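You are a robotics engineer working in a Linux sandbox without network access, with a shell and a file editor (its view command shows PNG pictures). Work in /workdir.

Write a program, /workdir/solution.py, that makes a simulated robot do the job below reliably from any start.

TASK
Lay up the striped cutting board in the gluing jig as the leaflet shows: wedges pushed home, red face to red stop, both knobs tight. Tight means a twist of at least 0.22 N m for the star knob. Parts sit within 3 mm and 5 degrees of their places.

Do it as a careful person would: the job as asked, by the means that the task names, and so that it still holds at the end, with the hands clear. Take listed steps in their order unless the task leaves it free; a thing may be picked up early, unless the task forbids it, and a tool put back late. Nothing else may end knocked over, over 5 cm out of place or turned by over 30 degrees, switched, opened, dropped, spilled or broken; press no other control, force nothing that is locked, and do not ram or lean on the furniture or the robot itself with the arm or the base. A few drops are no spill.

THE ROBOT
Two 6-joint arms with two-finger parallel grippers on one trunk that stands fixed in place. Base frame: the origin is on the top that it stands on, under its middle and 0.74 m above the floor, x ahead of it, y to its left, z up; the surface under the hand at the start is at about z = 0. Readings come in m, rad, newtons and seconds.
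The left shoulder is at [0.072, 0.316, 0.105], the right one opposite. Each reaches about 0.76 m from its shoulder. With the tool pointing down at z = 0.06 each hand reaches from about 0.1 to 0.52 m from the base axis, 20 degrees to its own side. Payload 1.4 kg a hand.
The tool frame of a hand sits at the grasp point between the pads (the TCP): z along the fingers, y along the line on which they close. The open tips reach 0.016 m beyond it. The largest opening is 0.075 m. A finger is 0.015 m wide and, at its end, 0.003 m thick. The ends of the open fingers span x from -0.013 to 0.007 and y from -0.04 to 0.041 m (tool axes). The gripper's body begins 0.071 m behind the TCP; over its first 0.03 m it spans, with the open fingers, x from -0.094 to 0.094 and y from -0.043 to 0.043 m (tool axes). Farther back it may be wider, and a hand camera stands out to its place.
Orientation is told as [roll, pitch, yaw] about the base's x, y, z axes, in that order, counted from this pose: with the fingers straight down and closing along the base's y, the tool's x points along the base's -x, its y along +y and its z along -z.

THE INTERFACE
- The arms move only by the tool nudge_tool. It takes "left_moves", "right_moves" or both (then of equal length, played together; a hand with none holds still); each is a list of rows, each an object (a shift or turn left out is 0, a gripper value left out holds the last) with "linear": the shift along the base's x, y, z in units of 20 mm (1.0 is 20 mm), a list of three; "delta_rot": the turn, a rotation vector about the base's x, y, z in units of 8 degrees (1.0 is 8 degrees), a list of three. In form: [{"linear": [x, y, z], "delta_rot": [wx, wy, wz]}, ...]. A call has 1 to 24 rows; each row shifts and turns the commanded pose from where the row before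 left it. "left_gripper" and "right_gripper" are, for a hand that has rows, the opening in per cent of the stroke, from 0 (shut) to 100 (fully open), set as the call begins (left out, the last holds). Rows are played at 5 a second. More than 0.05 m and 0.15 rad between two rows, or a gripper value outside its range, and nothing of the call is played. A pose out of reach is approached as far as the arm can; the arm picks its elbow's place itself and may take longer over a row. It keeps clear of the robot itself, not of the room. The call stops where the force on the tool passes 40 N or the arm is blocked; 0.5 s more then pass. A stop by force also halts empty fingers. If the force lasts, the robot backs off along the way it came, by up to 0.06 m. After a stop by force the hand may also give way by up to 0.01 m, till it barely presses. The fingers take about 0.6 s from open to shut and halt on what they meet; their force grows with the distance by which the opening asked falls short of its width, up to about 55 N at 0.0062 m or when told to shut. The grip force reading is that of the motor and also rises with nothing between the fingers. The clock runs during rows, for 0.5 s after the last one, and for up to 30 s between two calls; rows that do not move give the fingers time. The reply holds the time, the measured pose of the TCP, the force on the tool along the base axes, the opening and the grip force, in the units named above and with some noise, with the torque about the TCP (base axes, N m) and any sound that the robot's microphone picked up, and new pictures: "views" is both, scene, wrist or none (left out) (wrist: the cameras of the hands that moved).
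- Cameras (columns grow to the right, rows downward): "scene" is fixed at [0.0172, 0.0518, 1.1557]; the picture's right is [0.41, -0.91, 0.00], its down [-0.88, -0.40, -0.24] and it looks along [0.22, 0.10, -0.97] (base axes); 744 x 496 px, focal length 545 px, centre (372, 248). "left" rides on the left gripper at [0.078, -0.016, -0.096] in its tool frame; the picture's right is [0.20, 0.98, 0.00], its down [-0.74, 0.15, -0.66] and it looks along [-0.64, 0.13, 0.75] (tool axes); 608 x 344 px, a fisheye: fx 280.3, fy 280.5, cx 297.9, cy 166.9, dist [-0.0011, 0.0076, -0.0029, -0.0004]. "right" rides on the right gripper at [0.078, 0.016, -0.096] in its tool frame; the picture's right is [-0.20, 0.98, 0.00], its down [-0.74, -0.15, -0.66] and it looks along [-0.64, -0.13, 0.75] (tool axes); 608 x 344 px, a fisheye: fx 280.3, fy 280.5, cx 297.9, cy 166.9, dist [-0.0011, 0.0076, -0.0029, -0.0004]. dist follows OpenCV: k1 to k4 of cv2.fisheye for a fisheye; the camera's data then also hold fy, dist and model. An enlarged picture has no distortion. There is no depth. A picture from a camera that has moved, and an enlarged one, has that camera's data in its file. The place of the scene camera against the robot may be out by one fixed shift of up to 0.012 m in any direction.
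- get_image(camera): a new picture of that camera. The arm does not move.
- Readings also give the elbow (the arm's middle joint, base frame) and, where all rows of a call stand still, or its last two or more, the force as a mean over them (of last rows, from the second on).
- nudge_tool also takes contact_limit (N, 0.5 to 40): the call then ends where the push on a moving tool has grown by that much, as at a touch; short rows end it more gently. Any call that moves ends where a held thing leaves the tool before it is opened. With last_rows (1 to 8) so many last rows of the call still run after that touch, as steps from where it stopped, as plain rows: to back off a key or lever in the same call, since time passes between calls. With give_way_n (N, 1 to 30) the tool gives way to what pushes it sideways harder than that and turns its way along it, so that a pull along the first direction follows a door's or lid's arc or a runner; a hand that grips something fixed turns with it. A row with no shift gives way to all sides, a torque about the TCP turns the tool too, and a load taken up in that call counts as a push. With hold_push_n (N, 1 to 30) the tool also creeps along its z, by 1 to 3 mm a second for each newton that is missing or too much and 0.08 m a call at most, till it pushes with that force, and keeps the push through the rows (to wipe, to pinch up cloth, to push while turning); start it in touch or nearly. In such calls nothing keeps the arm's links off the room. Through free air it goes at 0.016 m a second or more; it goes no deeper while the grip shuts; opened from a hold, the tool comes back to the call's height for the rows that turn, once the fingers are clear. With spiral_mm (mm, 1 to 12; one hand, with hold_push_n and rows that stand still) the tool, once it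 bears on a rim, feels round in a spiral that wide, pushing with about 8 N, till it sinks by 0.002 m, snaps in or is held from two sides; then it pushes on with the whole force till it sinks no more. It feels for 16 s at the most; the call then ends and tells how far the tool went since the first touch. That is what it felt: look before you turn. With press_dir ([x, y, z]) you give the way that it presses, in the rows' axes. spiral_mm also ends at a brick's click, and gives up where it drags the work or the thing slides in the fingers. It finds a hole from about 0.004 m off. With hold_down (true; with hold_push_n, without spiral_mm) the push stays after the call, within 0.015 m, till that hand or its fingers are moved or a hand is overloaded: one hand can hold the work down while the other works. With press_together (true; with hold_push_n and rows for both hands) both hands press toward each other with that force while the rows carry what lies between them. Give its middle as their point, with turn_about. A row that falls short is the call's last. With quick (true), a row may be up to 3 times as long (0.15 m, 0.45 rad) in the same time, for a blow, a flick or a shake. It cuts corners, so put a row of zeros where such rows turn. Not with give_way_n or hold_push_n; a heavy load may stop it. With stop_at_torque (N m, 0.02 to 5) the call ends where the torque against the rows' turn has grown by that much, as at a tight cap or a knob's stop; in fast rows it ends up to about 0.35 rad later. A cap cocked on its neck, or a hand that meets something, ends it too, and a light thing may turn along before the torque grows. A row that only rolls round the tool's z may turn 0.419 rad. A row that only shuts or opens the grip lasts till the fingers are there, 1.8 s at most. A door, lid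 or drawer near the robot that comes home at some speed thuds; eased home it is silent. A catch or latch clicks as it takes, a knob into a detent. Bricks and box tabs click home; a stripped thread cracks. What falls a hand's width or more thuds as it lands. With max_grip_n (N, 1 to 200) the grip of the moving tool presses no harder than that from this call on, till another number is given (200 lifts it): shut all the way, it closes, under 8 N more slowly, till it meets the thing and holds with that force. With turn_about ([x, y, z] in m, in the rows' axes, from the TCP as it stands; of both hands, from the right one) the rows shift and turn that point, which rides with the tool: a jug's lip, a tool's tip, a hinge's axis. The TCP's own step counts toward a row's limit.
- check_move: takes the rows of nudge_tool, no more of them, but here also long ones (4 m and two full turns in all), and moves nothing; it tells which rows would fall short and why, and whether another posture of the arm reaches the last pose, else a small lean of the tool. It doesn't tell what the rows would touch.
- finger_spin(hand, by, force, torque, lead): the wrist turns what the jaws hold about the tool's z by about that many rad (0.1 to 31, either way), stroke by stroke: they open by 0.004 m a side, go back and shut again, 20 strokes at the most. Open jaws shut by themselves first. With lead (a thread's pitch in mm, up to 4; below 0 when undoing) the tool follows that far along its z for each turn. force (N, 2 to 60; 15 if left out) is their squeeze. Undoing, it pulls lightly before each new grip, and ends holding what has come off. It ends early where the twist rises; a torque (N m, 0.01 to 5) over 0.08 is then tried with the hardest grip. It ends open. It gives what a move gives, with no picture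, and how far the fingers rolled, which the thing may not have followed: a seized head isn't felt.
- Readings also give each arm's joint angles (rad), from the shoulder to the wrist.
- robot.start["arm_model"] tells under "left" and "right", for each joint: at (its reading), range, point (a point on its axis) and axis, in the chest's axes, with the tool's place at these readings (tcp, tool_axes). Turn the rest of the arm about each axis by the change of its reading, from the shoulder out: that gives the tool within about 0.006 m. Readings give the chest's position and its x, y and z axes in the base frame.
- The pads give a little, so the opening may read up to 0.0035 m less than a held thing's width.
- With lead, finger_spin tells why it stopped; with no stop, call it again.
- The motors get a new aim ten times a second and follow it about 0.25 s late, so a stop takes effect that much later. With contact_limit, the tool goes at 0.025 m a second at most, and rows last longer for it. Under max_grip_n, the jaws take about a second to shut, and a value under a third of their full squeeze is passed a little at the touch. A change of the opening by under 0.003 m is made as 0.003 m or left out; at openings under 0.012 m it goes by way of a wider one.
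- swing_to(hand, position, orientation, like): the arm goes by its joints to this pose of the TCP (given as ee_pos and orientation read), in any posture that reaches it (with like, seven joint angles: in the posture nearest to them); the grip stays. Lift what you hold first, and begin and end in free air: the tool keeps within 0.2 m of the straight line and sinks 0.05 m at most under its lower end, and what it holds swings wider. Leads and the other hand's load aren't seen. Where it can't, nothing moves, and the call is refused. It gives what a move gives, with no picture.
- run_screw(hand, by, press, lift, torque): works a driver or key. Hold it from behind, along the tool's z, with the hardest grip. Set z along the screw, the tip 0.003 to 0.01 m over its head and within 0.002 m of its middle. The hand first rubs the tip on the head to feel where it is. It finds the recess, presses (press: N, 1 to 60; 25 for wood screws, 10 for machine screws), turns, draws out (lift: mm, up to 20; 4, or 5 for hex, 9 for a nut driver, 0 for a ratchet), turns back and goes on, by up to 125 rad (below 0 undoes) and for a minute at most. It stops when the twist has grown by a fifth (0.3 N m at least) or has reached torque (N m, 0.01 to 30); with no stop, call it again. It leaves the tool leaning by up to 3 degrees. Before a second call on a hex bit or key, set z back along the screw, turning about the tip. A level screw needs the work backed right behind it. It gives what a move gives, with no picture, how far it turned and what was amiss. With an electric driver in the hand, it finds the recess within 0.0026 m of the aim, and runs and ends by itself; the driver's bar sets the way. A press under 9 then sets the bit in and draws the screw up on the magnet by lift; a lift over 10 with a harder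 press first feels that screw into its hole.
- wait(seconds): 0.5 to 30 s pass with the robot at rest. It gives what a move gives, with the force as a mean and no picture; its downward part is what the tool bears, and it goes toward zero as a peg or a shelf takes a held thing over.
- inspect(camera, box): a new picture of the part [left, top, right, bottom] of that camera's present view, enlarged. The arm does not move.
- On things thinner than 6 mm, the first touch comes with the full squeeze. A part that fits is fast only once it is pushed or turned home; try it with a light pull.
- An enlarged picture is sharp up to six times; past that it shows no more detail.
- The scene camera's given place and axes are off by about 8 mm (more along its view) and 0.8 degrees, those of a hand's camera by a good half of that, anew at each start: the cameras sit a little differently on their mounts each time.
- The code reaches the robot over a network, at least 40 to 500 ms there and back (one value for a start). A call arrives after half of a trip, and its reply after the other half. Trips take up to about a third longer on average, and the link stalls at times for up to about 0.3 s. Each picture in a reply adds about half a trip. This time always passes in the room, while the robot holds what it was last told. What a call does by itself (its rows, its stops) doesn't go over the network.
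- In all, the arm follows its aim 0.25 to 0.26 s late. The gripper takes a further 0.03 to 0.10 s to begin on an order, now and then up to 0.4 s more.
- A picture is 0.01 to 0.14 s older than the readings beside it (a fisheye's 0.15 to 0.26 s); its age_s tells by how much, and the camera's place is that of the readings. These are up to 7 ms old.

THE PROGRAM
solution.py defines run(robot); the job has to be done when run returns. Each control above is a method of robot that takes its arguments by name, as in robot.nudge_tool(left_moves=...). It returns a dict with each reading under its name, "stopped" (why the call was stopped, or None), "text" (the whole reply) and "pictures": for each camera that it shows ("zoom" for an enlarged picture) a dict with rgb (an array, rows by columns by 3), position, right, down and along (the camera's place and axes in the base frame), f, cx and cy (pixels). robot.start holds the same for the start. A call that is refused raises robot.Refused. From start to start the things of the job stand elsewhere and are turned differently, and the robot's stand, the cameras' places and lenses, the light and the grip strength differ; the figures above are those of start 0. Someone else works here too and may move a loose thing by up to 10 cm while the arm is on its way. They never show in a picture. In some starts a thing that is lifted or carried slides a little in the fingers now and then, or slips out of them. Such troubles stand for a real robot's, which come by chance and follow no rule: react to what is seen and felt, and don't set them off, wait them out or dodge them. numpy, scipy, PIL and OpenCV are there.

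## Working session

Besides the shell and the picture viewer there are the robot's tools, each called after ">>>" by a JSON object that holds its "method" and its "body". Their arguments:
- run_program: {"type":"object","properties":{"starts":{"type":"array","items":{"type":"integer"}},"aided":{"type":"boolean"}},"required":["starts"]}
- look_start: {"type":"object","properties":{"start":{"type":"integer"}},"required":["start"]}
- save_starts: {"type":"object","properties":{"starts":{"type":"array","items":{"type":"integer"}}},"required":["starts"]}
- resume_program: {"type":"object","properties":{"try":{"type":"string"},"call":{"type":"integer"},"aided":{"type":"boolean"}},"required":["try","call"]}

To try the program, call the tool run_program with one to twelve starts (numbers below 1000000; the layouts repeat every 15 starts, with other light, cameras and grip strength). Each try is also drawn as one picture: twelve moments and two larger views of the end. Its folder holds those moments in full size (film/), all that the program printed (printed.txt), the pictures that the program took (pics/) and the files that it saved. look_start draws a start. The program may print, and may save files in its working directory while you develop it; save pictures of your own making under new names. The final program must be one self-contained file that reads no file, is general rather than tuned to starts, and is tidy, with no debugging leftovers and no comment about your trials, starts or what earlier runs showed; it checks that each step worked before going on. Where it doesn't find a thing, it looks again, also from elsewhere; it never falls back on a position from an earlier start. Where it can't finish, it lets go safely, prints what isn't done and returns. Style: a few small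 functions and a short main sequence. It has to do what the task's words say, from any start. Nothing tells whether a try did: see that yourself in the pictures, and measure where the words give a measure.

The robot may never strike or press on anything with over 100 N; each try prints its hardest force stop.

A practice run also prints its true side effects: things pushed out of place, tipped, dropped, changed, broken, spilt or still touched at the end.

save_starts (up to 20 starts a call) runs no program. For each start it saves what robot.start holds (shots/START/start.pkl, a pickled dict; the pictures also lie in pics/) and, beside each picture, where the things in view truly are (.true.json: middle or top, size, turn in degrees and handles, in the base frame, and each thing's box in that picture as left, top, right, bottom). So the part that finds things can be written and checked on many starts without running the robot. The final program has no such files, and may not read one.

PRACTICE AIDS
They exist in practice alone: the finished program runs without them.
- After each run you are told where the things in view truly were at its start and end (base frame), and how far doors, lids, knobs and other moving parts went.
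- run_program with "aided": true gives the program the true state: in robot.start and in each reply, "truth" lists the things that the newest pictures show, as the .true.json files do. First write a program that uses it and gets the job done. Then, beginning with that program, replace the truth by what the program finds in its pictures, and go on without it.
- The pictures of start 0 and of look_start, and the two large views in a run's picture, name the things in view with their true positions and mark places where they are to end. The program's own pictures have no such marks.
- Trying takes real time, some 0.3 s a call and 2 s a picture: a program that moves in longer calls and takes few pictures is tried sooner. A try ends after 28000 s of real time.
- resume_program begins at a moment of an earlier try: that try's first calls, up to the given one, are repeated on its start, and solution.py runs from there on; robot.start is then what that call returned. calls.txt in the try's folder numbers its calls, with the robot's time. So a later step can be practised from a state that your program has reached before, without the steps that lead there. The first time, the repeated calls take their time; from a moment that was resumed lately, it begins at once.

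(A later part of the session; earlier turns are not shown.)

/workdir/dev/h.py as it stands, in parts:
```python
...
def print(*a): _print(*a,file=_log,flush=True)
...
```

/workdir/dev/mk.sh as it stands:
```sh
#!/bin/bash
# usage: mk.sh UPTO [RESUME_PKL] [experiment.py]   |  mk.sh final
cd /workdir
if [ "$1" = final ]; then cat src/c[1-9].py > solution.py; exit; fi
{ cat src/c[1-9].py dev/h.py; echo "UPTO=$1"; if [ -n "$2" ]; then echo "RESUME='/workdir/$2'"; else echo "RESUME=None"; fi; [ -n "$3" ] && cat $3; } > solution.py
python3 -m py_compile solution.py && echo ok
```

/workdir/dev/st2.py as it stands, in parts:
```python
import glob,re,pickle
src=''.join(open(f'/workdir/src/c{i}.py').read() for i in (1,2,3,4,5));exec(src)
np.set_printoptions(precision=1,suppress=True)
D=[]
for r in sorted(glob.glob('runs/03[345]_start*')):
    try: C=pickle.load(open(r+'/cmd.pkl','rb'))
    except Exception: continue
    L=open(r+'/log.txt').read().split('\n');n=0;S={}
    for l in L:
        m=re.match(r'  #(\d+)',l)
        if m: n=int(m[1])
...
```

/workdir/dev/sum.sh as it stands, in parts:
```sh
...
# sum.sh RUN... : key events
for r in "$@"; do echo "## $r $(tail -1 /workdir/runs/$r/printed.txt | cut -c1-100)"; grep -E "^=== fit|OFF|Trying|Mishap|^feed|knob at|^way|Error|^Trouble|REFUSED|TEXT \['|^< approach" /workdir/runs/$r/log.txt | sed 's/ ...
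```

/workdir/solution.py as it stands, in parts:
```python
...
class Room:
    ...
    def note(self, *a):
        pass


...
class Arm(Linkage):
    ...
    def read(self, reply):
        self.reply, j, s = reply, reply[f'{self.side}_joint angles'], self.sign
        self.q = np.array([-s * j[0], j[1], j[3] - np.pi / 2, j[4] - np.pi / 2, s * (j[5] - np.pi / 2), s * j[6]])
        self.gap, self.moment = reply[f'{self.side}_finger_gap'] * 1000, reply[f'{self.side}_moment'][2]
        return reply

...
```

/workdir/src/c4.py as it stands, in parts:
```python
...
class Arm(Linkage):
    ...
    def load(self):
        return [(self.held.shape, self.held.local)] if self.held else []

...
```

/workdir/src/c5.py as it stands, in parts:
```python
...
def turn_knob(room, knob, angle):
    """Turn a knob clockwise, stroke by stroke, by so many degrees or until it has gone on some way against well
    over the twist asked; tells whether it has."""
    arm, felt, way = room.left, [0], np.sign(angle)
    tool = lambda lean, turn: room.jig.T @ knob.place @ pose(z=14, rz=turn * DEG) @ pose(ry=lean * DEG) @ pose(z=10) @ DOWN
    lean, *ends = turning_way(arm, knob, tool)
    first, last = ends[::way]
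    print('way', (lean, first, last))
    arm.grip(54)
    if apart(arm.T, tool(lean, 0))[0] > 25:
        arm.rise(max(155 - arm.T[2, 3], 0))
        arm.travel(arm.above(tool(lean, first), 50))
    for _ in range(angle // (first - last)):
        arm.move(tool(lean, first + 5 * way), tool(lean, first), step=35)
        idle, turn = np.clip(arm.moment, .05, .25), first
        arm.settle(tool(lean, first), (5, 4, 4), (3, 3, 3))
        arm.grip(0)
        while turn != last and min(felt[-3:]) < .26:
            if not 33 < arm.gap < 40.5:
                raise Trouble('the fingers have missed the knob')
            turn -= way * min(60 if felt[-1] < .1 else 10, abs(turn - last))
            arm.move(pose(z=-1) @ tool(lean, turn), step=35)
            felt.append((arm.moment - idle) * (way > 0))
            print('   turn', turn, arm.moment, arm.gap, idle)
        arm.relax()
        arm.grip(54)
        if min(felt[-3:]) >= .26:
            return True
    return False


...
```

View /workdir/runs/038_start105/film.png

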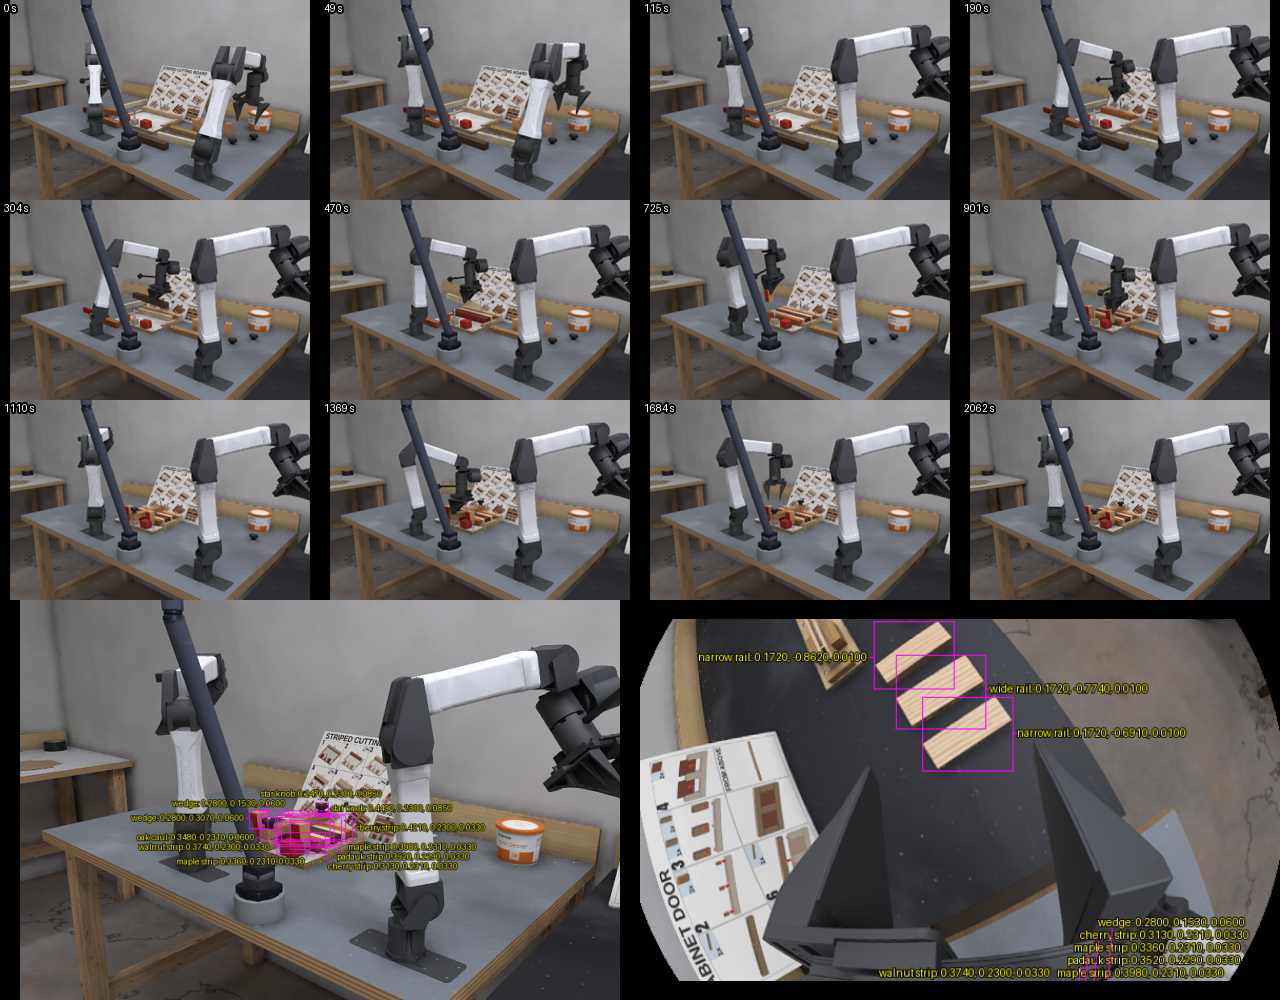

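```bash
cd /workdir && for f in runs/03[1-8]*/log.txt; do python3 - $f <<'E'
import sys,re
L=[l.split() for l in open(sys.argv[1]) if l.startswith('   turn') or l.startswith('way')]
seq=[];cur=[]
for l in L+[['way']]:
    if l[0]=='way':
        if cur: seq.append(cur)
        cur=[]
    else: cur.append(l[1:])
for c in seq:
    try: print(sys.argv[1][5:17],len(c),'free %.2f'%sorted(float(x[1]) for x in c)[len(c)//3],' '.join('%s:%s'%(x[0],x[1]) for x in c[-7:]),'idle',c[-1][3:] ,'gap',c[-1][2])
    except Exception as e: print(e)
E
done | cut -c1-170
```

```text
031_start26/ 48 free 0.08 -60:0.17 50:0.22 40:0.24 30:0.31 20:0.34 10:0.49 0:0.63 idle ['0.08'] gap 36.0
035_start48/ 45 free 0.07 0:0.1 -60:0.07 0:0.07 -60:0.16 0:0.66 -10:0.69 -20:0.83 idle ['0.05'] gap 36.2
035_start53/ 46 free 0.09 -60:0.1 0:0.11 -60:0.22 50:0.18 -10:0.71 -20:0.86 -30:0.8 idle ['0.11'] gap 36.8
036_start105 48 free 0.09 0:0.09 -60:0.11 0:0.11 -60:0.14 0:0.68 -10:0.72 -20:0.83 idle ['0.05'] gap 36.0
036_start105 27 free 0.10 50:0.36 40:0.3 30:0.29 20:0.28 10:0.31 0:0.6 -10:0.56 idle ['0.05'] gap 36.0
036_start108 46 free 0.06 -60:0.07 0:0.08 -60:0.16 50:0.15 -10:0.71 -20:0.82 -30:0.93 idle ['0.05'] gap 36.1
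036_start108 23 free 0.07 0:0.08 -60:0.09 0:0.08 -60:0.1 0:0.62 -10:0.39 -20:0.37 idle ['0.05'] gap 36.1
036_start108 3 free 0.79 0:0.62 -10:0.82 -20:0.79 idle ['0.05'] gap 36.900000000000006
036_start109 47 free 0.07 0:0.09 -60:0.18 50:0.18 40:0.23 30:0.32 20:0.4 10:0.43 idle ['0.05'] gap 36.1
036_start109 37 free 0.10 -50:0.3 -60:0.54 50:0.46 40:0.28 30:0.33 20:0.46 10:0.6 idle ['0.05'] gap 36.3
036_start109 3 free 0.62 0:0.68 -10:0.62 -20:0.39 idle ['0.05'] gap 35.9
036_start109 3 free 0.67 0:0.67 -10:0.46 -20:0.71 idle ['0.05'] gap 35.9
036_start109 3 free 0.75 0:0.42 -10:0.75 -20:0.97 idle ['0.06'] gap 36.1
038_start105 50 free 0.09 50:0.19 40:0.19 30:0.22 20:0.31 10:0.46 0:0.59 -10:0.69 idle ['0.06'] gap 36.3
038_start105 10 free -0.11 60:-0.1 0:-0.1 60:-0.08 0:-0.09 60:-0.12 0:-0.1 60:-0.12 idle ['0.05'] gap 36.3
038_start105 41 free 0.09 0:0.11 -60:0.1 0:0.11 -60:0.28 50:0.37 40:0.51 30:0.65 idle ['0.05'] gap 36.3
038_start105 6 free 0.27 0:0.15 -60:0.27 50:0.25 40:0.34 30:0.31 20:0.37 idle ['0.05'] gap 36.0
```

```bash
cd /workdir && python3 - <<'E'
def sub(f,a,b):
    s=open(f).read();assert s.count(a)==1,(f,a,s.count(a));open(f,'w').write(s.replace(a,b))
sub('src/c5.py',"arm, felt, way = room.left, [0], np.sign(angle)","arm, felt, way = room.left, [0, 0, 0], np.sign(angle)\n    tight = lambda: np.mean(felt[-3:]) > .42")
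sub('src/c5.py',"while turn != last and min(felt[-3:]) < .26:","while turn != last and not tight():")
sub('src/c5.py',"if min(felt[-3:]) >= .26:","if tight():")
sub('src/c5.py','''by so many degrees or until it has gone on some way against well
    over the twist asked; tells whether it has."""''','''by so many degrees or until it resists with about twice the twist
    asked; tells whether it does."""''')
sub('dev/mk.sh','''cat src/c[1-9].py > solution.py; exit''','''python3 dev/final.py; exit''')
open('dev/final.py','w').write('''import glob,re
s=''.join(open(f).read() for f in sorted(glob.glob('/workdir/src/c[1-9].py')))
s=s.replace("\\n    def note(self, *a):\\n        pass\\n","")
s=''.join(l for l in s.splitlines(True) if not re.match(r"\\s*(self\\.note\\(|print\\('(feed|way|   turn)')",l))
open('/workdir/solution.py','w').write(s);compile(s,'solution.py','exec');print('final',s.count('\\n'),'lines')
''')
E
dev/mk.sh final && grep -n "print(\|note" solution.py; OMP_NUM_THREADS=1 python3 dev/mock.py 0 | cut -c1-100; dev/mk.sh 11; free -m | head -2
```

```text
final 1664 lines
1647:            print(f'Mishap: {trouble}.')
1659:        print('Giving up. Not done:', ', '.join([step[0] for step in steps()[len(room.fitted):]] + ['tightening the knobs']))
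0 25s rows 19201 chL0 maL0 waL0 paL0 maL28(-3,-19,0) {200} maL1 chL0 weR27(0,0,0) {200} weL2 weR28(1
ok
               total        used        free      shared  buff/cache   available
Mem:            3984         383        3496          13         356        3601
```

```bash
cd /workdir && grep -n "moment" dev/mock*.py | cut -c1-220
```

```text
dev/mockx.py:1:Arm.moment=property(lambda s:.6,lambda s,v:None)
```

```bash
cd /workdir && sed -i 's/lambda s:.6/lambda s:.9/' dev/mockx.py && OMP_NUM_THREADS=1 python3 dev/mock.py 0 | cut -c1-60; tail -3 solution.py
```

```text
0 20s rows 2762 chL0 maL0 waL0 paL0 maL28(-3,-19,0) {200} ma
    pickle.dump(CMD,open('cmd.pkl','wb'));report(room);_print('fitted',len(room.fitted),'calls',robot.n,'cpu %.0f'%(time.process_time()-t0))
UPTO=11
RESUME=None
```

>>> {"method": "run_program", "body": {"starts": [210,211,213,214,217,218,219,221,223,224], "aided": false}}

```text
start 210: the program ran to its end; ended at 1949 s after 926 calls; force stops 0; side effects: none; picture: runs/039_start210/film.png
truly, at the start (base frame, m): cherry strip middle [0.308, 0.511, 0.015], turned -74.0 degrees; maple strip middle [0.231, -0.075, 0.015], turned 96.0 degrees; walnut strip middle [0.142, 0.052, 0.015], turned -89.0 degrees; padauk strip middle [0.232, 0.544, 0.015], turned -91.0 degrees; maple strip middle [0.521, 0.519, 0.015], turned 179.0 degrees; cherry strip middle [0.188, 0.405, 0.015], turned 88.0 degrees; wedge middle [0.453, -0.183, 0.033], turned -151.0 degrees; wedge middle [0.409, -0.042, 0.033], turned 90.0 degrees; oak caul middle [0.334, -0.06, 0.013], turned 0.0 degrees; star knob middle [0.387, -0.244, 0.012], turned 105.0 degrees; star knob middle [0.495, -0.294, 0.012], turned -11.0 degrees; lid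 middle [0.637, -0.26, 0.088], turned -90.0 degrees; hand cleaner tub middle [0.637, -0.26, 0.045], turned -90.0 degrees
truly, at the end (base frame, m): cherry strip middle [0.421, 0.23, 0.033], turned 90.0 degrees; maple strip middle [0.398, 0.231, 0.033], turned 90.0 degrees; walnut strip middle [0.374, 0.231, 0.033], turned -90.0 degrees; padauk strip middle [0.352, 0.23, 0.033], turned 90.0 degrees; maple strip middle [0.336, 0.23, 0.033], turned 90.0 degrees; cherry strip middle [0.313, 0.229, 0.033], turned -90.0 degrees; wedge middle [0.28, 0.307, 0.061], turned -90.0 degrees; wedge middle [0.28, 0.152, 0.061], turned -90.0 degrees; oak caul middle [0.348, 0.231, 0.06], turned 90.0 degrees; star knob middle [0.247, 0.23, 0.085], turned 158.0 degrees; star knob middle [0.449, 0.23, 0.085], turned 93.0 degrees; narrow rail middle [0.172, -0.691, 0.01], turned -89.0 degrees; wide rail middle [0.172, -0.774, 0.01], turned -91.0 degrees; narrow rail middle [0.172, -0.862, 0.01], turned -88.0 degrees
fitted 11 calls 926 cpu 120

start 211: the program ran to its end; ended at 2762 s after 1239 calls; force stops 0; side effects: none; picture: runs/039_start211/film.png
truly, at the start (base frame, m): cherry strip middle [0.291, 0.518, 0.015], turned -88.0 degrees; maple strip middle [0.117, 0.046, 0.015], turned 99.0 degrees; walnut strip middle [0.292, -0.204, 0.015], turned -86.0 degrees; padauk strip middle [0.574, 0.534, 0.015], turned -67.0 degrees; maple strip middle [0.397, 0.544, 0.015], turned -94.0 degrees; cherry strip middle [0.153, 0.465, 0.015], turned 134.0 degrees; wedge middle [0.231, -0.157, 0.033], turned 174.0 degrees; wedge middle [0.575, -0.186, 0.033], turned -107.0 degrees; oak caul middle [0.39, -0.152, 0.013], turned -6.0 degrees; star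 knob middle [0.191, -0.095, 0.012], turned -17.0 degrees; star knob middle [0.485, -0.162, 0.012], turned 70.0 degrees; lid middle [0.637, -0.31, 0.088], turned -90.0 degrees; hand cleaner tub middle [0.637, -0.31, 0.045], turned -90.0 degrees
truly, at the end (base frame, m): cherry strip middle [0.421, 0.18, 0.033], turned 90.0 degrees; maple strip middle [0.398, 0.18, 0.033], turned 90.0 degrees; walnut strip middle [0.374, 0.181, 0.033], turned 90.0 degrees; padauk strip middle [0.352, 0.179, 0.033], turned -90.0 degrees; maple strip middle [0.336, 0.181, 0.033], turned 90.0 degrees; cherry strip middle [0.313, 0.181, 0.033], turned -90.0 degrees; wedge middle [0.28, 0.257, 0.059], turned -90.0 degrees; wedge middle [0.28, 0.1, 0.059], turned -90.0 degrees; oak caul middle [0.348, 0.181, 0.06], turned 90.0 degrees; star knob middle [0.247, 0.18, 0.085], turned -152.0 degrees; star knob middle [0.449, 0.18, 0.085], turned -27.0 degrees; narrow rail middle [0.172, -0.741, 0.01], turned -89.0 degrees; wide rail middle [0.172, -0.824, 0.01], turned -91.0 degrees; narrow rail middle [0.172, -0.912, 0.01], turned -88.0 degrees
fitted 11 calls 1239 cpu 232

start 213: the program ran to its end; ended at 2077 s after 938 calls; force stops 0; side effects: none; picture: runs/039_start213/film.png
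truly, at the start (base frame, m): cherry strip middle [0.366, 0.569, 0.015], turned -85.0 degrees; maple strip middle [0.324, -0.085, 0.015], turned -92.0 degrees; walnut strip middle [0.155, 0.004, 0.015], turned 71.0 degrees; padauk strip middle [0.192, 0.489, 0.015], turned -127.0 degrees; maple strip middle [0.522, 0.585, 0.015], turned 123.0 degrees; cherry strip middle [0.304, 0.515, 0.015], turned -92.0 degrees; wedge middle [0.418, 0.021, 0.033], turned -4.0 degrees; wedge middle [0.511, -0.052, 0.033], turned 155.0 degrees; oak caul middle [0.369, -0.194, 0.013], turned -180.0 degrees; star knob middle [0.521, -0.175, 0.012], turned 66.0 degrees; star knob middle [0.482, -0.244, 0.012], turned -155.0 degrees; lid middle [0.637, -0.26, 0.088], turned -90.0 degrees; hand cleaner tub middle [0.637, -0.26, 0.045], turned -90.0 degrees
truly, at the end (base frame, m): cherry strip middle [0.313, 0.229, 0.033], turned 90.0 degrees; maple strip middle [0.398, 0.231, 0.033], turned -90.0 degrees; walnut strip middle [0.374, 0.23, 0.033], turned 90.0 degrees; padauk strip middle [0.352, 0.23, 0.033], turned 90.0 degrees; maple strip middle [0.336, 0.231, 0.033], turned -90.0 degrees; cherry strip middle [0.421, 0.23, 0.033], turned 90.0 degrees; wedge middle [0.28, 0.309, 0.06], turned -90.0 degrees; wedge middle [0.28, 0.15, 0.06], turned -90.0 degrees; oak caul middle [0.348, 0.231, 0.06], turned 90.0 degrees; star knob middle [0.449, 0.23, 0.085], turned -19.0 degrees; star knob middle [0.247, 0.23, 0.085], turned 158.0 degrees; narrow rail middle [0.172, -0.691, 0.01], turned -89.0 degrees; wide rail middle [0.172, -0.774, 0.01], turned -91.0 degrees; narrow rail middle [0.172, -0.862, 0.01], turned -88.0 degrees
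fitted 11 calls 938 cpu 116

start 214: the program ran to its end; ended at 2072 s after 899 calls; force stops 0; side effects: none; picture: runs/039_start214/film.png
truly, at the start (base frame, m): cherry strip middle [0.367, 0.565, 0.015], turned -92.0 degrees; maple strip middle [0.192, 0.163, 0.015], turned -79.0 degrees; walnut strip middle [0.296, -0.09, 0.015], turned -82.0 degrees; padauk strip middle [0.16, 0.568, 0.015], turned -94.0 degrees; maple strip middle [0.529, 0.513, 0.015], turned 48.0 degrees; cherry strip middle [0.303, 0.519, 0.015], turned -90.0 degrees; wedge middle [0.347, -0.252, 0.033], turned 149.0 degrees; wedge middle [0.53, -0.106, 0.033], turned 88.0 degrees; oak caul middle [0.372, -0.067, 0.013], turned 2.0 degrees; star knob middle [0.126, -0.005, 0.012], turned -83.0 degrees; star knob middle [0.184, -0.159, 0.012], turned -136.0 degrees; lid middle [0.637, -0.26, 0.088], turned -90.0 degrees; hand cleaner tub middle [0.637, -0.26, 0.045], turned -90.0 degrees
truly, at the end (base frame, m): cherry strip middle [0.313, 0.231, 0.033], turned 90.0 degrees; maple strip middle [0.398, 0.231, 0.033], turned -90.0 degrees; walnut strip middle [0.374, 0.231, 0.033], turned -90.0 degrees; padauk strip middle [0.352, 0.23, 0.033], turned 90.0 degrees; maple strip middle [0.336, 0.23, 0.033], turned -90.0 degrees; cherry strip middle [0.421, 0.23, 0.033], turned 90.0 degrees; wedge middle [0.28, 0.309, 0.059], turned -90.0 degrees; wedge middle [0.28, 0.15, 0.06], turned -90.0 degrees; oak caul middle [0.348, 0.231, 0.06], turned 90.0 degrees; star knob middle [0.247, 0.23, 0.085], turned -20.0 degrees; star knob middle [0.449, 0.23, 0.085], turned 161.0 degrees; narrow rail middle [0.172, -0.691, 0.01], turned -89.0 degrees; wide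 rail middle [0.172, -0.774, 0.01], turned -91.0 degrees; narrow rail middle [0.172, -0.862, 0.01], turned -88.0 degrees
fitted 11 calls 899 cpu 105

start 217: the program ran to its end; ended at 3315 s after 1315 calls; force stops 0; side effects: none; picture: runs/039_start217/film.png
truly, at the start (base frame, m): cherry strip middle [0.639, 0.394, 0.015], turned -127.0 degrees; maple strip middle [0.213, 0.264, 0.015], turned 47.0 degrees; walnut strip middle [0.157, 0.017, 0.015], turned -130.0 degrees; padauk strip middle [0.28, 0.482, 0.015], turned -163.0 degrees; maple strip middle [0.702, 0.338, 0.015], turned -134.0 degrees; cherry strip middle [0.556, 0.568, 0.015], turned 143.0 degrees; wedge middle [0.042, 0.142, 0.033], turned -28.0 degrees; wedge middle [0.4, -0.093, 0.033], turned -116.0 degrees; oak caul middle [0.24, -0.056, 0.013], turned -45.0 degrees; star knob middle [0.042, -0.149, 0.012], turned 29.0 degrees; star knob middle [0.229, -0.174, 0.012], turned -33.0 degrees; lid middle [0.267, -0.351, 0.088], turned -135.0 degrees; hand cleaner tub middle [0.267, -0.351, 0.045], turned -135.0 degrees; leaflet middle [0.627, 0.035, 0.133], turned -135.0 degrees
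truly, at the end (base frame, m): cherry strip middle [0.384, 0.224, 0.033], turned -135.0 degrees; maple strip middle [0.444, 0.164, 0.033], turned 45.0 degrees; walnut strip middle [0.427, 0.181, 0.033], turned 45.0 degrees; padauk strip middle [0.412, 0.197, 0.033], turned -135.0 degrees; maple strip middle [0.401, 0.208, 0.033], turned -135.0 degrees; cherry strip middle [0.46, 0.148, 0.033], turned -135.0 degrees; wedge middle [0.416, 0.303, 0.06], turned -135.0 degrees; wedge middle [0.306, 0.193, 0.06], turned -135.0 degrees; oak caul middle [0.409, 0.201, 0.06], turned 45.0 degrees; star knob middle [0.337, 0.271, 0.085], turned 54.0 degrees; star knob middle [0.48, 0.128, 0.085], turned 92.0 degrees; lid middle [0.267, -0.351, 0.088], turned -135.0 degrees; hand cleaner tub middle [0.267, -0.351, 0.045], turned -135.0 degrees; leaflet middle [0.627, 0.035, 0.133], turned -135.0 degrees
fitted 11 calls 1312 cpu 318

start 218: the program ran to its end; ended at 1906 s after 881 calls; force stops 0; side effects: none; picture: runs/039_start218/film.png
truly, at the start (base frame, m): cherry strip middle [0.378, 0.58, 0.015], turned -63.0 degrees; maple strip middle [0.113, 0.032, 0.015], turned -71.0 degrees; walnut strip middle [0.282, -0.069, 0.015], turned -100.0 degrees; padauk strip middle [0.218, 0.558, 0.015], turned -101.0 degrees; maple strip middle [0.502, 0.677, 0.015], turned -88.0 degrees; cherry strip middle [0.079, 0.539, 0.015], turned -119.0 degrees; wedge middle [0.459, 0.056, 0.033], turned 29.0 degrees; wedge middle [0.488, 0.252, 0.033], turned -163.0 degrees; oak caul middle [0.367, -0.046, 0.013], turned 4.0 degrees; star knob middle [0.571, -0.042, 0.012], turned 89.0 degrees; star knob middle [0.503, -0.154, 0.012], turned -81.0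 degrees; leaflet middle [0.621, 0.28, 0.133], turned -90.0 degrees; lid middle [0.637, -0.21, 0.088], turned -90.0 degrees; hand cleaner tub middle [0.637, -0.21, 0.045], turned -90.0 degrees; leaflet middle [0.586, -0.67, 0.133], turned -90.0 degrees; narrow rail middle [0.172, -0.641, 0.01], turned -89.0 degrees
truly, at the end (base frame, m): cherry strip middle [0.313, 0.28, 0.033], turned 90.0 degrees; maple strip middle [0.398, 0.28, 0.033], turned -90.0 degrees; walnut strip middle [0.374, 0.281, 0.033], turned -90.0 degrees; padauk strip middle [0.352, 0.279, 0.033], turned 90.0 degrees; maple strip middle [0.336, 0.279, 0.033], turned 90.0 degrees; cherry strip middle [0.421, 0.28, 0.033], turned 90.0 degrees; wedge middle [0.28, 0.2, 0.061], turned -90.0 degrees; wedge middle [0.28, 0.359, 0.061], turned -90.0 degrees; oak caul middle [0.349, 0.281, 0.06], turned 90.0 degrees; star knob middle [0.247, 0.28, 0.085], turned -65.0 degrees; star knob middle [0.449, 0.28, 0.085], turned 163.0 degrees; narrow rail middle [0.172, -0.641, 0.01], turned -89.0 degrees; wide rail middle [0.172, -0.724, 0.01], turned -91.0 degrees; narrow rail middle [0.172, -0.812, 0.01], turned -88.0 degrees
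fitted 11 calls 881 cpu 95

start 219: the program ran to its end; ended at 2352 s after 970 calls; force stops 0; side effects: none; picture: runs/039_start219/film.png
truly, at the start (base frame, m): cherry strip middle [0.364, 0.556, 0.015], turned -89.0 degrees; maple strip middle [0.156, 0.153, 0.015], turned 109.0 degrees; walnut strip middle [0.281, -0.095, 0.015], turned -101.0 degrees; padauk strip middle [0.121, 0.574, 0.015], turned 128.0 degrees; maple strip middle [0.551, 0.597, 0.015], turned 55.0 degrees; cherry strip middle [0.278, 0.524, 0.015], turned -96.0 degrees; wedge middle [0.444, -0.186, 0.033], turned 169.0 degrees; wedge middle [0.36, 0.041, 0.033], turned 57.0 degrees; oak caul middle [0.369, -0.188, 0.013], turned -173.0 degrees; star knob middle [0.168, 0.001, 0.012], turned -90.0 degrees; star knob middle [0.451, -0.093, 0.012], turned -64.0 degrees; lid middle [0.637, -0.26, 0.088], turned -90.0 degrees; hand cleaner tub middle [0.637, -0.26, 0.045], turned -90.0 degrees
truly, at the end (base frame, m): cherry strip middle [0.313, 0.23, 0.033], turned 90.0 degrees; maple strip middle [0.398, 0.231, 0.033], turned 90.0 degrees; walnut strip middle [0.374, 0.231, 0.033], turned -90.0 degrees; padauk strip middle [0.352, 0.231, 0.033], turned -90.0 degrees; maple strip middle [0.336, 0.23, 0.033], turned -90.0 degrees; cherry strip middle [0.421, 0.23, 0.033], turned 90.0 degrees; wedge middle [0.28, 0.151, 0.059], turned -90.0 degrees; wedge middle [0.28, 0.307, 0.059], turned -90.0 degrees; oak caul middle [0.348, 0.231, 0.06], turned -90.0 degrees; star knob middle [0.247, 0.23, 0.085], turned -20.0 degrees; star knob middle [0.449, 0.23, 0.085], turned -146.0 degrees; narrow rail middle [0.172, -0.691, 0.01], turned -89.0 degrees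; wide rail middle [0.172, -0.774, 0.01], turned -91.0 degrees; narrow rail middle [0.172, -0.862, 0.01], turned -88.0 degrees
fitted 11 calls 970 cpu 131

start 221: the program ran to its end; ended at 2206 s after 907 calls; force stops 0; side effects: none; picture: runs/039_start221/film.png
truly, at the start (base frame, m): cherry strip middle [0.411, 0.54, 0.015], turned -91.0 degrees; maple strip middle [0.239, -0.071, 0.015], turned -87.0 degrees; walnut strip middle [0.299, -0.086, 0.015], turned -86.0 degrees; padauk strip middle [0.233, 0.578, 0.015], turned -86.0 degrees; maple strip middle [0.615, 0.539, 0.015], turned -108.0 degrees; cherry strip middle [0.314, 0.593, 0.015], turned 102.0 degrees; wedge middle [0.623, -0.075, 0.033], turned 33.0 degrees; wedge middle [0.18, 0.104, 0.033], turned 57.0 degrees; oak caul middle [0.413, -0.107, 0.013], turned -23.0 degrees; star knob middle [0.552, -0.17, 0.012], turned -179.0 degrees; star knob middle [0.131, -0.093, 0.012], turned -112.0 degrees; leaflet middle [0.605, 0.188, 0.133], turned -84.0 degrees; lid middle [0.637, -0.26, 0.088], turned -90.0 degrees; hand cleaner tub middle [0.637, -0.26, 0.045], turned -90.0 degrees
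truly, at the end (base frame, m): cherry strip middle [0.313, 0.23, 0.033], turned 90.0 degrees; maple strip middle [0.398, 0.231, 0.033], turned -90.0 degrees; walnut strip middle [0.374, 0.23, 0.033], turned -90.0 degrees; padauk strip middle [0.352, 0.231, 0.033], turned 90.0 degrees; maple strip middle [0.336, 0.231, 0.033], turned 90.0 degrees; cherry strip middle [0.421, 0.23, 0.033], turned -90.0 degrees; wedge middle [0.28, 0.15, 0.06], turned -90.0 degrees; wedge middle [0.28, 0.307, 0.06], turned -90.0 degrees; oak caul middle [0.348, 0.231, 0.06], turned 90.0 degrees; star knob middle [0.449, 0.23, 0.085], turned -138.0 degrees; star knob middle [0.247, 0.23, 0.085], turned -81.0 degrees; narrow rail middle [0.172, -0.691, 0.01], turned -89.0 degrees; wide rail middle [0.172, -0.774, 0.01], turned -91.0 degrees; narrow rail middle [0.172, -0.862, 0.01], turned -88.0 degrees
fitted 11 calls 907 cpu 102

start 223: the program ran to its end; ended at 2149 s after 939 calls; force stops 0; side effects: none; picture: runs/039_start223/film.png
truly, at the start (base frame, m): cherry strip middle [0.311, 0.58, 0.015], turned -90.0 degrees; maple strip middle [0.094, -0.004, 0.015], turned 79.0 degrees; walnut strip middle [0.211, -0.056, 0.015], turned -80.0 degrees; padauk strip middle [0.148, 0.634, 0.015], turned 40.0 degrees; maple strip middle [0.493, 0.641, 0.015], turned 135.0 degrees; cherry strip middle [0.364, 0.61, 0.015], turned 93.0 degrees; wedge middle [0.37, -0.085, 0.033], turned -162.0 degrees; wedge middle [0.369, -0.22, 0.033], turned -105.0 degrees; oak caul middle [0.303, -0.061, 0.013], turned 172.0 degrees; star knob middle [0.525, -0.082, 0.012], turned -62.0 degrees; star knob middle [0.398, 0.013, 0.012], turned -12.0 degrees; lid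 middle [0.587, -0.21, 0.088], turned -90.0 degrees; hand cleaner tub middle [0.587, -0.21, 0.045], turned -90.0 degrees; leaflet middle [0.536, -0.67, 0.133], turned -90.0 degrees
truly, at the end (base frame, m): cherry strip middle [0.371, 0.28, 0.033], turned 90.0 degrees; maple strip middle [0.348, 0.281, 0.033], turned 90.0 degrees; walnut strip middle [0.324, 0.28, 0.033], turned -90.0 degrees; padauk strip middle [0.302, 0.28, 0.033], turned 90.0 degrees; maple strip middle [0.286, 0.28, 0.033], turned 90.0 degrees; cherry strip middle [0.263, 0.28, 0.033], turned -90.0 degrees; wedge middle [0.23, 0.358, 0.06], turned -90.0 degrees; wedge middle [0.23, 0.201, 0.06], turned -90.0 degrees; oak caul middle [0.299, 0.281, 0.06], turned -90.0 degrees; star knob middle [0.399, 0.28, 0.085], turned -75.0 degrees; star knob middle [0.197, 0.28, 0.085], turned -10.0 degrees; narrow rail middle [0.122, -0.641, 0.01], turned -89.0 degrees; wide rail middle [0.122, -0.724, 0.01], turned -91.0 degrees; narrow rail middle [0.122, -0.812, 0.01], turned -88.0 degrees; leaflet middle [0.536, -0.67, 0.133], turned -90.0 degrees
fitted 11 calls 939 cpu 134

start 224: the program ran to its end; ended at 2162 s after 994 calls; force stops 0; side effects: none; picture: runs/039_start224/film.png
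truly, at the start (base frame, m): cherry strip middle [0.377, 0.558, 0.015], turned -85.0 degrees; maple strip middle [0.237, -0.07, 0.015], turned -91.0 degrees; walnut strip middle [0.281, -0.053, 0.015], turned -91.0 degrees; padauk strip middle [0.141, 0.367, 0.015], turned 83.0 degrees; maple strip middle [0.444, 0.544, 0.015], turned -85.0 degrees; cherry strip middle [0.291, 0.562, 0.015], turned -92.0 degrees; wedge middle [0.184, 0.114, 0.033], turned -154.0 degrees; wedge middle [0.539, -0.09, 0.033], turned -137.0 degrees; oak caul middle [0.501, -0.008, 0.013], turned -98.0 degrees; star knob middle [0.167, 0.042, 0.012], turned -45.0 degrees; star knob middle [0.374, -0.146, 0.012], turned -131.0 degrees; lid middle [0.637, -0.26, 0.088], turned -90.0 degrees; hand cleaner tub middle [0.637, -0.26, 0.045], turned -90.0 degrees
truly, at the end (base frame, m): cherry strip middle [0.313, 0.23, 0.033], turned 90.0 degrees; maple strip middle [0.336, 0.231, 0.033], turned -90.0 degrees; walnut strip middle [0.374, 0.231, 0.033], turned -90.0 degrees; padauk strip middle [0.352, 0.23, 0.033], turned -90.0 degrees; maple strip middle [0.398, 0.231, 0.033], turned 90.0 degrees; cherry strip middle [0.421, 0.231, 0.033], turned 90.0 degrees; wedge middle [0.28, 0.307, 0.06], turned -90.0 degrees; wedge middle [0.28, 0.151, 0.06], turned -90.0 degrees; oak caul middle [0.348, 0.231, 0.06], turned -90.0 degrees; star knob middle [0.247, 0.23, 0.085], turned -81.0 degrees; narrow rail middle [0.172, -0.691, 0.01], turned -89.0 degrees; wide rail middle [0.172, -0.774, 0.01], turned -91.0 degrees; narrow rail middle [0.172, -0.862, 0.01], turned -88.0 degrees
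fitted 11 calls 994 cpu 137
```

```bash
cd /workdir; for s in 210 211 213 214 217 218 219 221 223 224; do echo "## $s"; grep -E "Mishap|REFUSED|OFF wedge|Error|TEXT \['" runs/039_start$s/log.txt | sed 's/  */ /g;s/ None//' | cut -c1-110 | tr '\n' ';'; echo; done
```

```text
## 210
Mishap: the cherry is gone.; OFF wedge [ 0.29 -0.44 0.08 0.31 0.16 -0.07]; OFF wedge [ 0.01 -0.37 -0.17 0.04 -0.15 -0.05]; OFF wedge [ 0.19 -0.01 0.06 0.25 -0.01 -0.08]; OFF wedge [ 0.06 0.1 -0.71 0.14 -0.09 -0.03];
## 211
 OFF wedge [-0.03 -0.29 0.69 -0. -0.12 0. ]; OFF wedge [-0.05 -0.77 -0.11 -0. -0.15 -0.02]; OFF wedge [ 0.2 -1.65 4.62 -0.28 0.16 0.04]; OFF wedge [ 0.08 -1.84 3.48 -0.63 0.05 0.04]; OFF wedge [-0.05 -1.52 1.56 -0.48 0.02 0. ]; OFF wedge [ 0.04 -1.51 -0.06 -0.42 0.23 -0.01]; OFF wedge [ 0.01 -1.89 -1.59 -0.98 -0.11 0.04];Mishap: the caul does not go over its stud.;Mishap: the knob does not go over its stud.;Mishap: the knob does not go over its stud.;Mishap: the knob does not go over its stud.;Mishap: the knob does not go over its stud.;
## 213
 OFF wedge [ 0.31 0.33 0.76 -0.37 0.12 -0.09]; OFF wedge [-0.11 0.65 -0.16 -0.13 -0.16 -0.04];Mishap: the wedge has caught on something.; OFF wedge [ 0.28 -1.34 0.29 0.1 0.06 -0.03]; OFF wedge [-0.03 -1.55 -0.8 -0.03 -0.15 -0.03];
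## 214
 OFF wedge [-0.02 0.96 3.48 -0.06 -0.12 -0.02]; OFF wedge [-0.04 0.95 1.74 -0.09 -0.13 -0.04]; OFF wedge [ 0.1 0.71 -1.06 -0.28 0.11 -0. ]; OFF wedge [ 0.03 1.27 -0.97 0.24 0.04 -0.01]; OFF wedge [ 0.14 -2.17 -0.66 -0.38 0.04 -0.04]; OFF wedge [ 0.09 -2.21 -0.84 -0.36 -0.06 -0.04];Mishap: the knob is gone.;
## 217
 OFF wedge [ 0.05 0.34 0.06 -0.13 0.04 -0.13]; OFF wedge [-0.11 0.5 -0.15 -0.4 -0.12 -0.07]; OFF wedge [ 0.18 0.72 -0.2 0.03 0.01 -0.1 ]; OFF wedge [-0.07 0.59 0.18 -0.14 -0.11 -0.04];Mishap: a finger has landed on something at the knob.;REFUSED swing_to it found no way there; nothing moved;Mishap: the knob is gone.;Mishap: a finger has landed on something at the knob.;Mishap: a finger has landed on something at the knob.;Mishap: the right arm finds no free way.;Mishap: the knob does not go over its stud.;Mishap: a finger has landed on something at the knob.;REFUSED swing_to it found no way there; nothing moved;Mishap: the knob is gone.;Mishap: a finger has landed on something at the knob.;Mishap: the knob is not in the hand as it should be.;REFUSED swing_to it found no way there; nothing moved;Mishap: the left arm finds no free way.;
## 218
 OFF wedge [ 0.18 0.13 0.57 -0.55 0.09 -0.14]; OFF wedge [-0.02 0.18 -0.02 -0.35 -0.17 0.02]; OFF wedge [ 0.28 -1.73 0.45 -0.16 0.07 -0.03]; OFF wedge [ 0.06 -1.98 -0.43 -0.05 -0.13 -0.08];
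## 219
 OFF wedge [ 0.09 -0.83 4.15 0.15 0.28 -0.06]; OFF wedge [-0.13 -0.83 2.47 0.12 -0.1 -0.08]; OFF wedge [ 0.02 -1.12 -0.09 -0.49 0.05 -0.04]; OFF wedge [ 0.19 -1.1 -0.89 -0.86 0.05 0.07]; OFF wedge [ 0.1 -0.04 5.65 0.03 0.1 0.02]; OFF wedge [-0.09 -1.89 0.33 -1.65 -0.03 -0.11]; OFF wedge [-0.06 -0.84 -1.52 0.38 -0.1 0.02];Mishap: the knob does not go over its stud.;
## 221
 OFF wedge [ 0.12 -1.71 0.6 -0.56 0.09 -0.1 ]; OFF wedge [-0.04 -1.43 0.11 -0.29 -0.16 0. ]; OFF wedge [ 0.09 -1.9 0.56 -0.59 0.02 -0.08]; OFF wedge [ 0.05 -1.51 -0.45 0.05 -0.09 -0.02];
## 223
 TEXT ['stopped in row 8 (left hand): the held thing left the tool; the commanded pose is now the measured one;Mishap: the padauk has slipped out.; TEXT ['stopped in row 12 (left hand): the held thing left the tool; the commanded pose is now the measured on;Mishap: the padauk has slipped out.; OFF wedge [ 0.47 -0.39 0.91 -0.52 0.38 -0.07]; OFF wedge [-0.09 -0.32 0.5 1.49 -0.2 -0.04]; OFF wedge [ 0.41 -0.95 0.5 -0.48 0.28 -0.11]; OFF wedge [ 0.13 -1.02 -0.72 -0.43 -0.06 -0.05];
## 224
 OFF wedge [ 0.08 -1.51 2.02 -0.83 0.02 -0.11]; OFF wedge [ 0.14 -1.44 -0.2 -0.89 0.09 -0.06]; OFF wedge [-0.04 -1.2 -0.65 -0.62 -0.1 -0.02]; OFF wedge [ 0.19 -1.4 0.99 -1.14 0.14 -0.07]; OFF wedge [-0.07 -1.25 -0.27 -0.29 -0.15 0.02];Mishap: the knob does not go over its stud.;Mishap: the knob does not go over its stud.;Mishap: the knob does not go over its stud.;
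```

```bash
cd /workdir && ls start0 start0/pics shots/0 shots/0/pics; python3 - <<'E'
import json
d=json.load(open('/workdir/shots/0/pics/000_scene.true.json'))
print(type(d), [ (t['name'],[k for k in t]) for t in (d if isinstance(d,list) else d.get('things',[]))][:3])
E
ls dev/*.png | head -40
```

```text
shots/0:
pics
start.pkl

shots/0/pics:
000_left.json
000_left.png
000_left.true.json
000_right.json
000_right.png
000_right.true.json
000_scene.json
000_scene.png
000_scene.true.json

start0:
pics

start0/pics:
000_left.json
000_left.png
000_right.json
000_right.png
000_scene.json
000_scene.png
<class 'dict'> [('cherry strip', ['name', 'centre', 'size', 'yaw', 'tilt', 'foot_top_z', 'box']), ('maple strip', ['name', 'centre', 'size', 'yaw', 'tilt', 'foot_top_z', 'box']), ('walnut strip', ['name', 'centre', 'size', 'yaw', 'tilt', 'foot_top_z', 'box'])]
dev/m1.png
dev/m2.png
dev/m3.png
```

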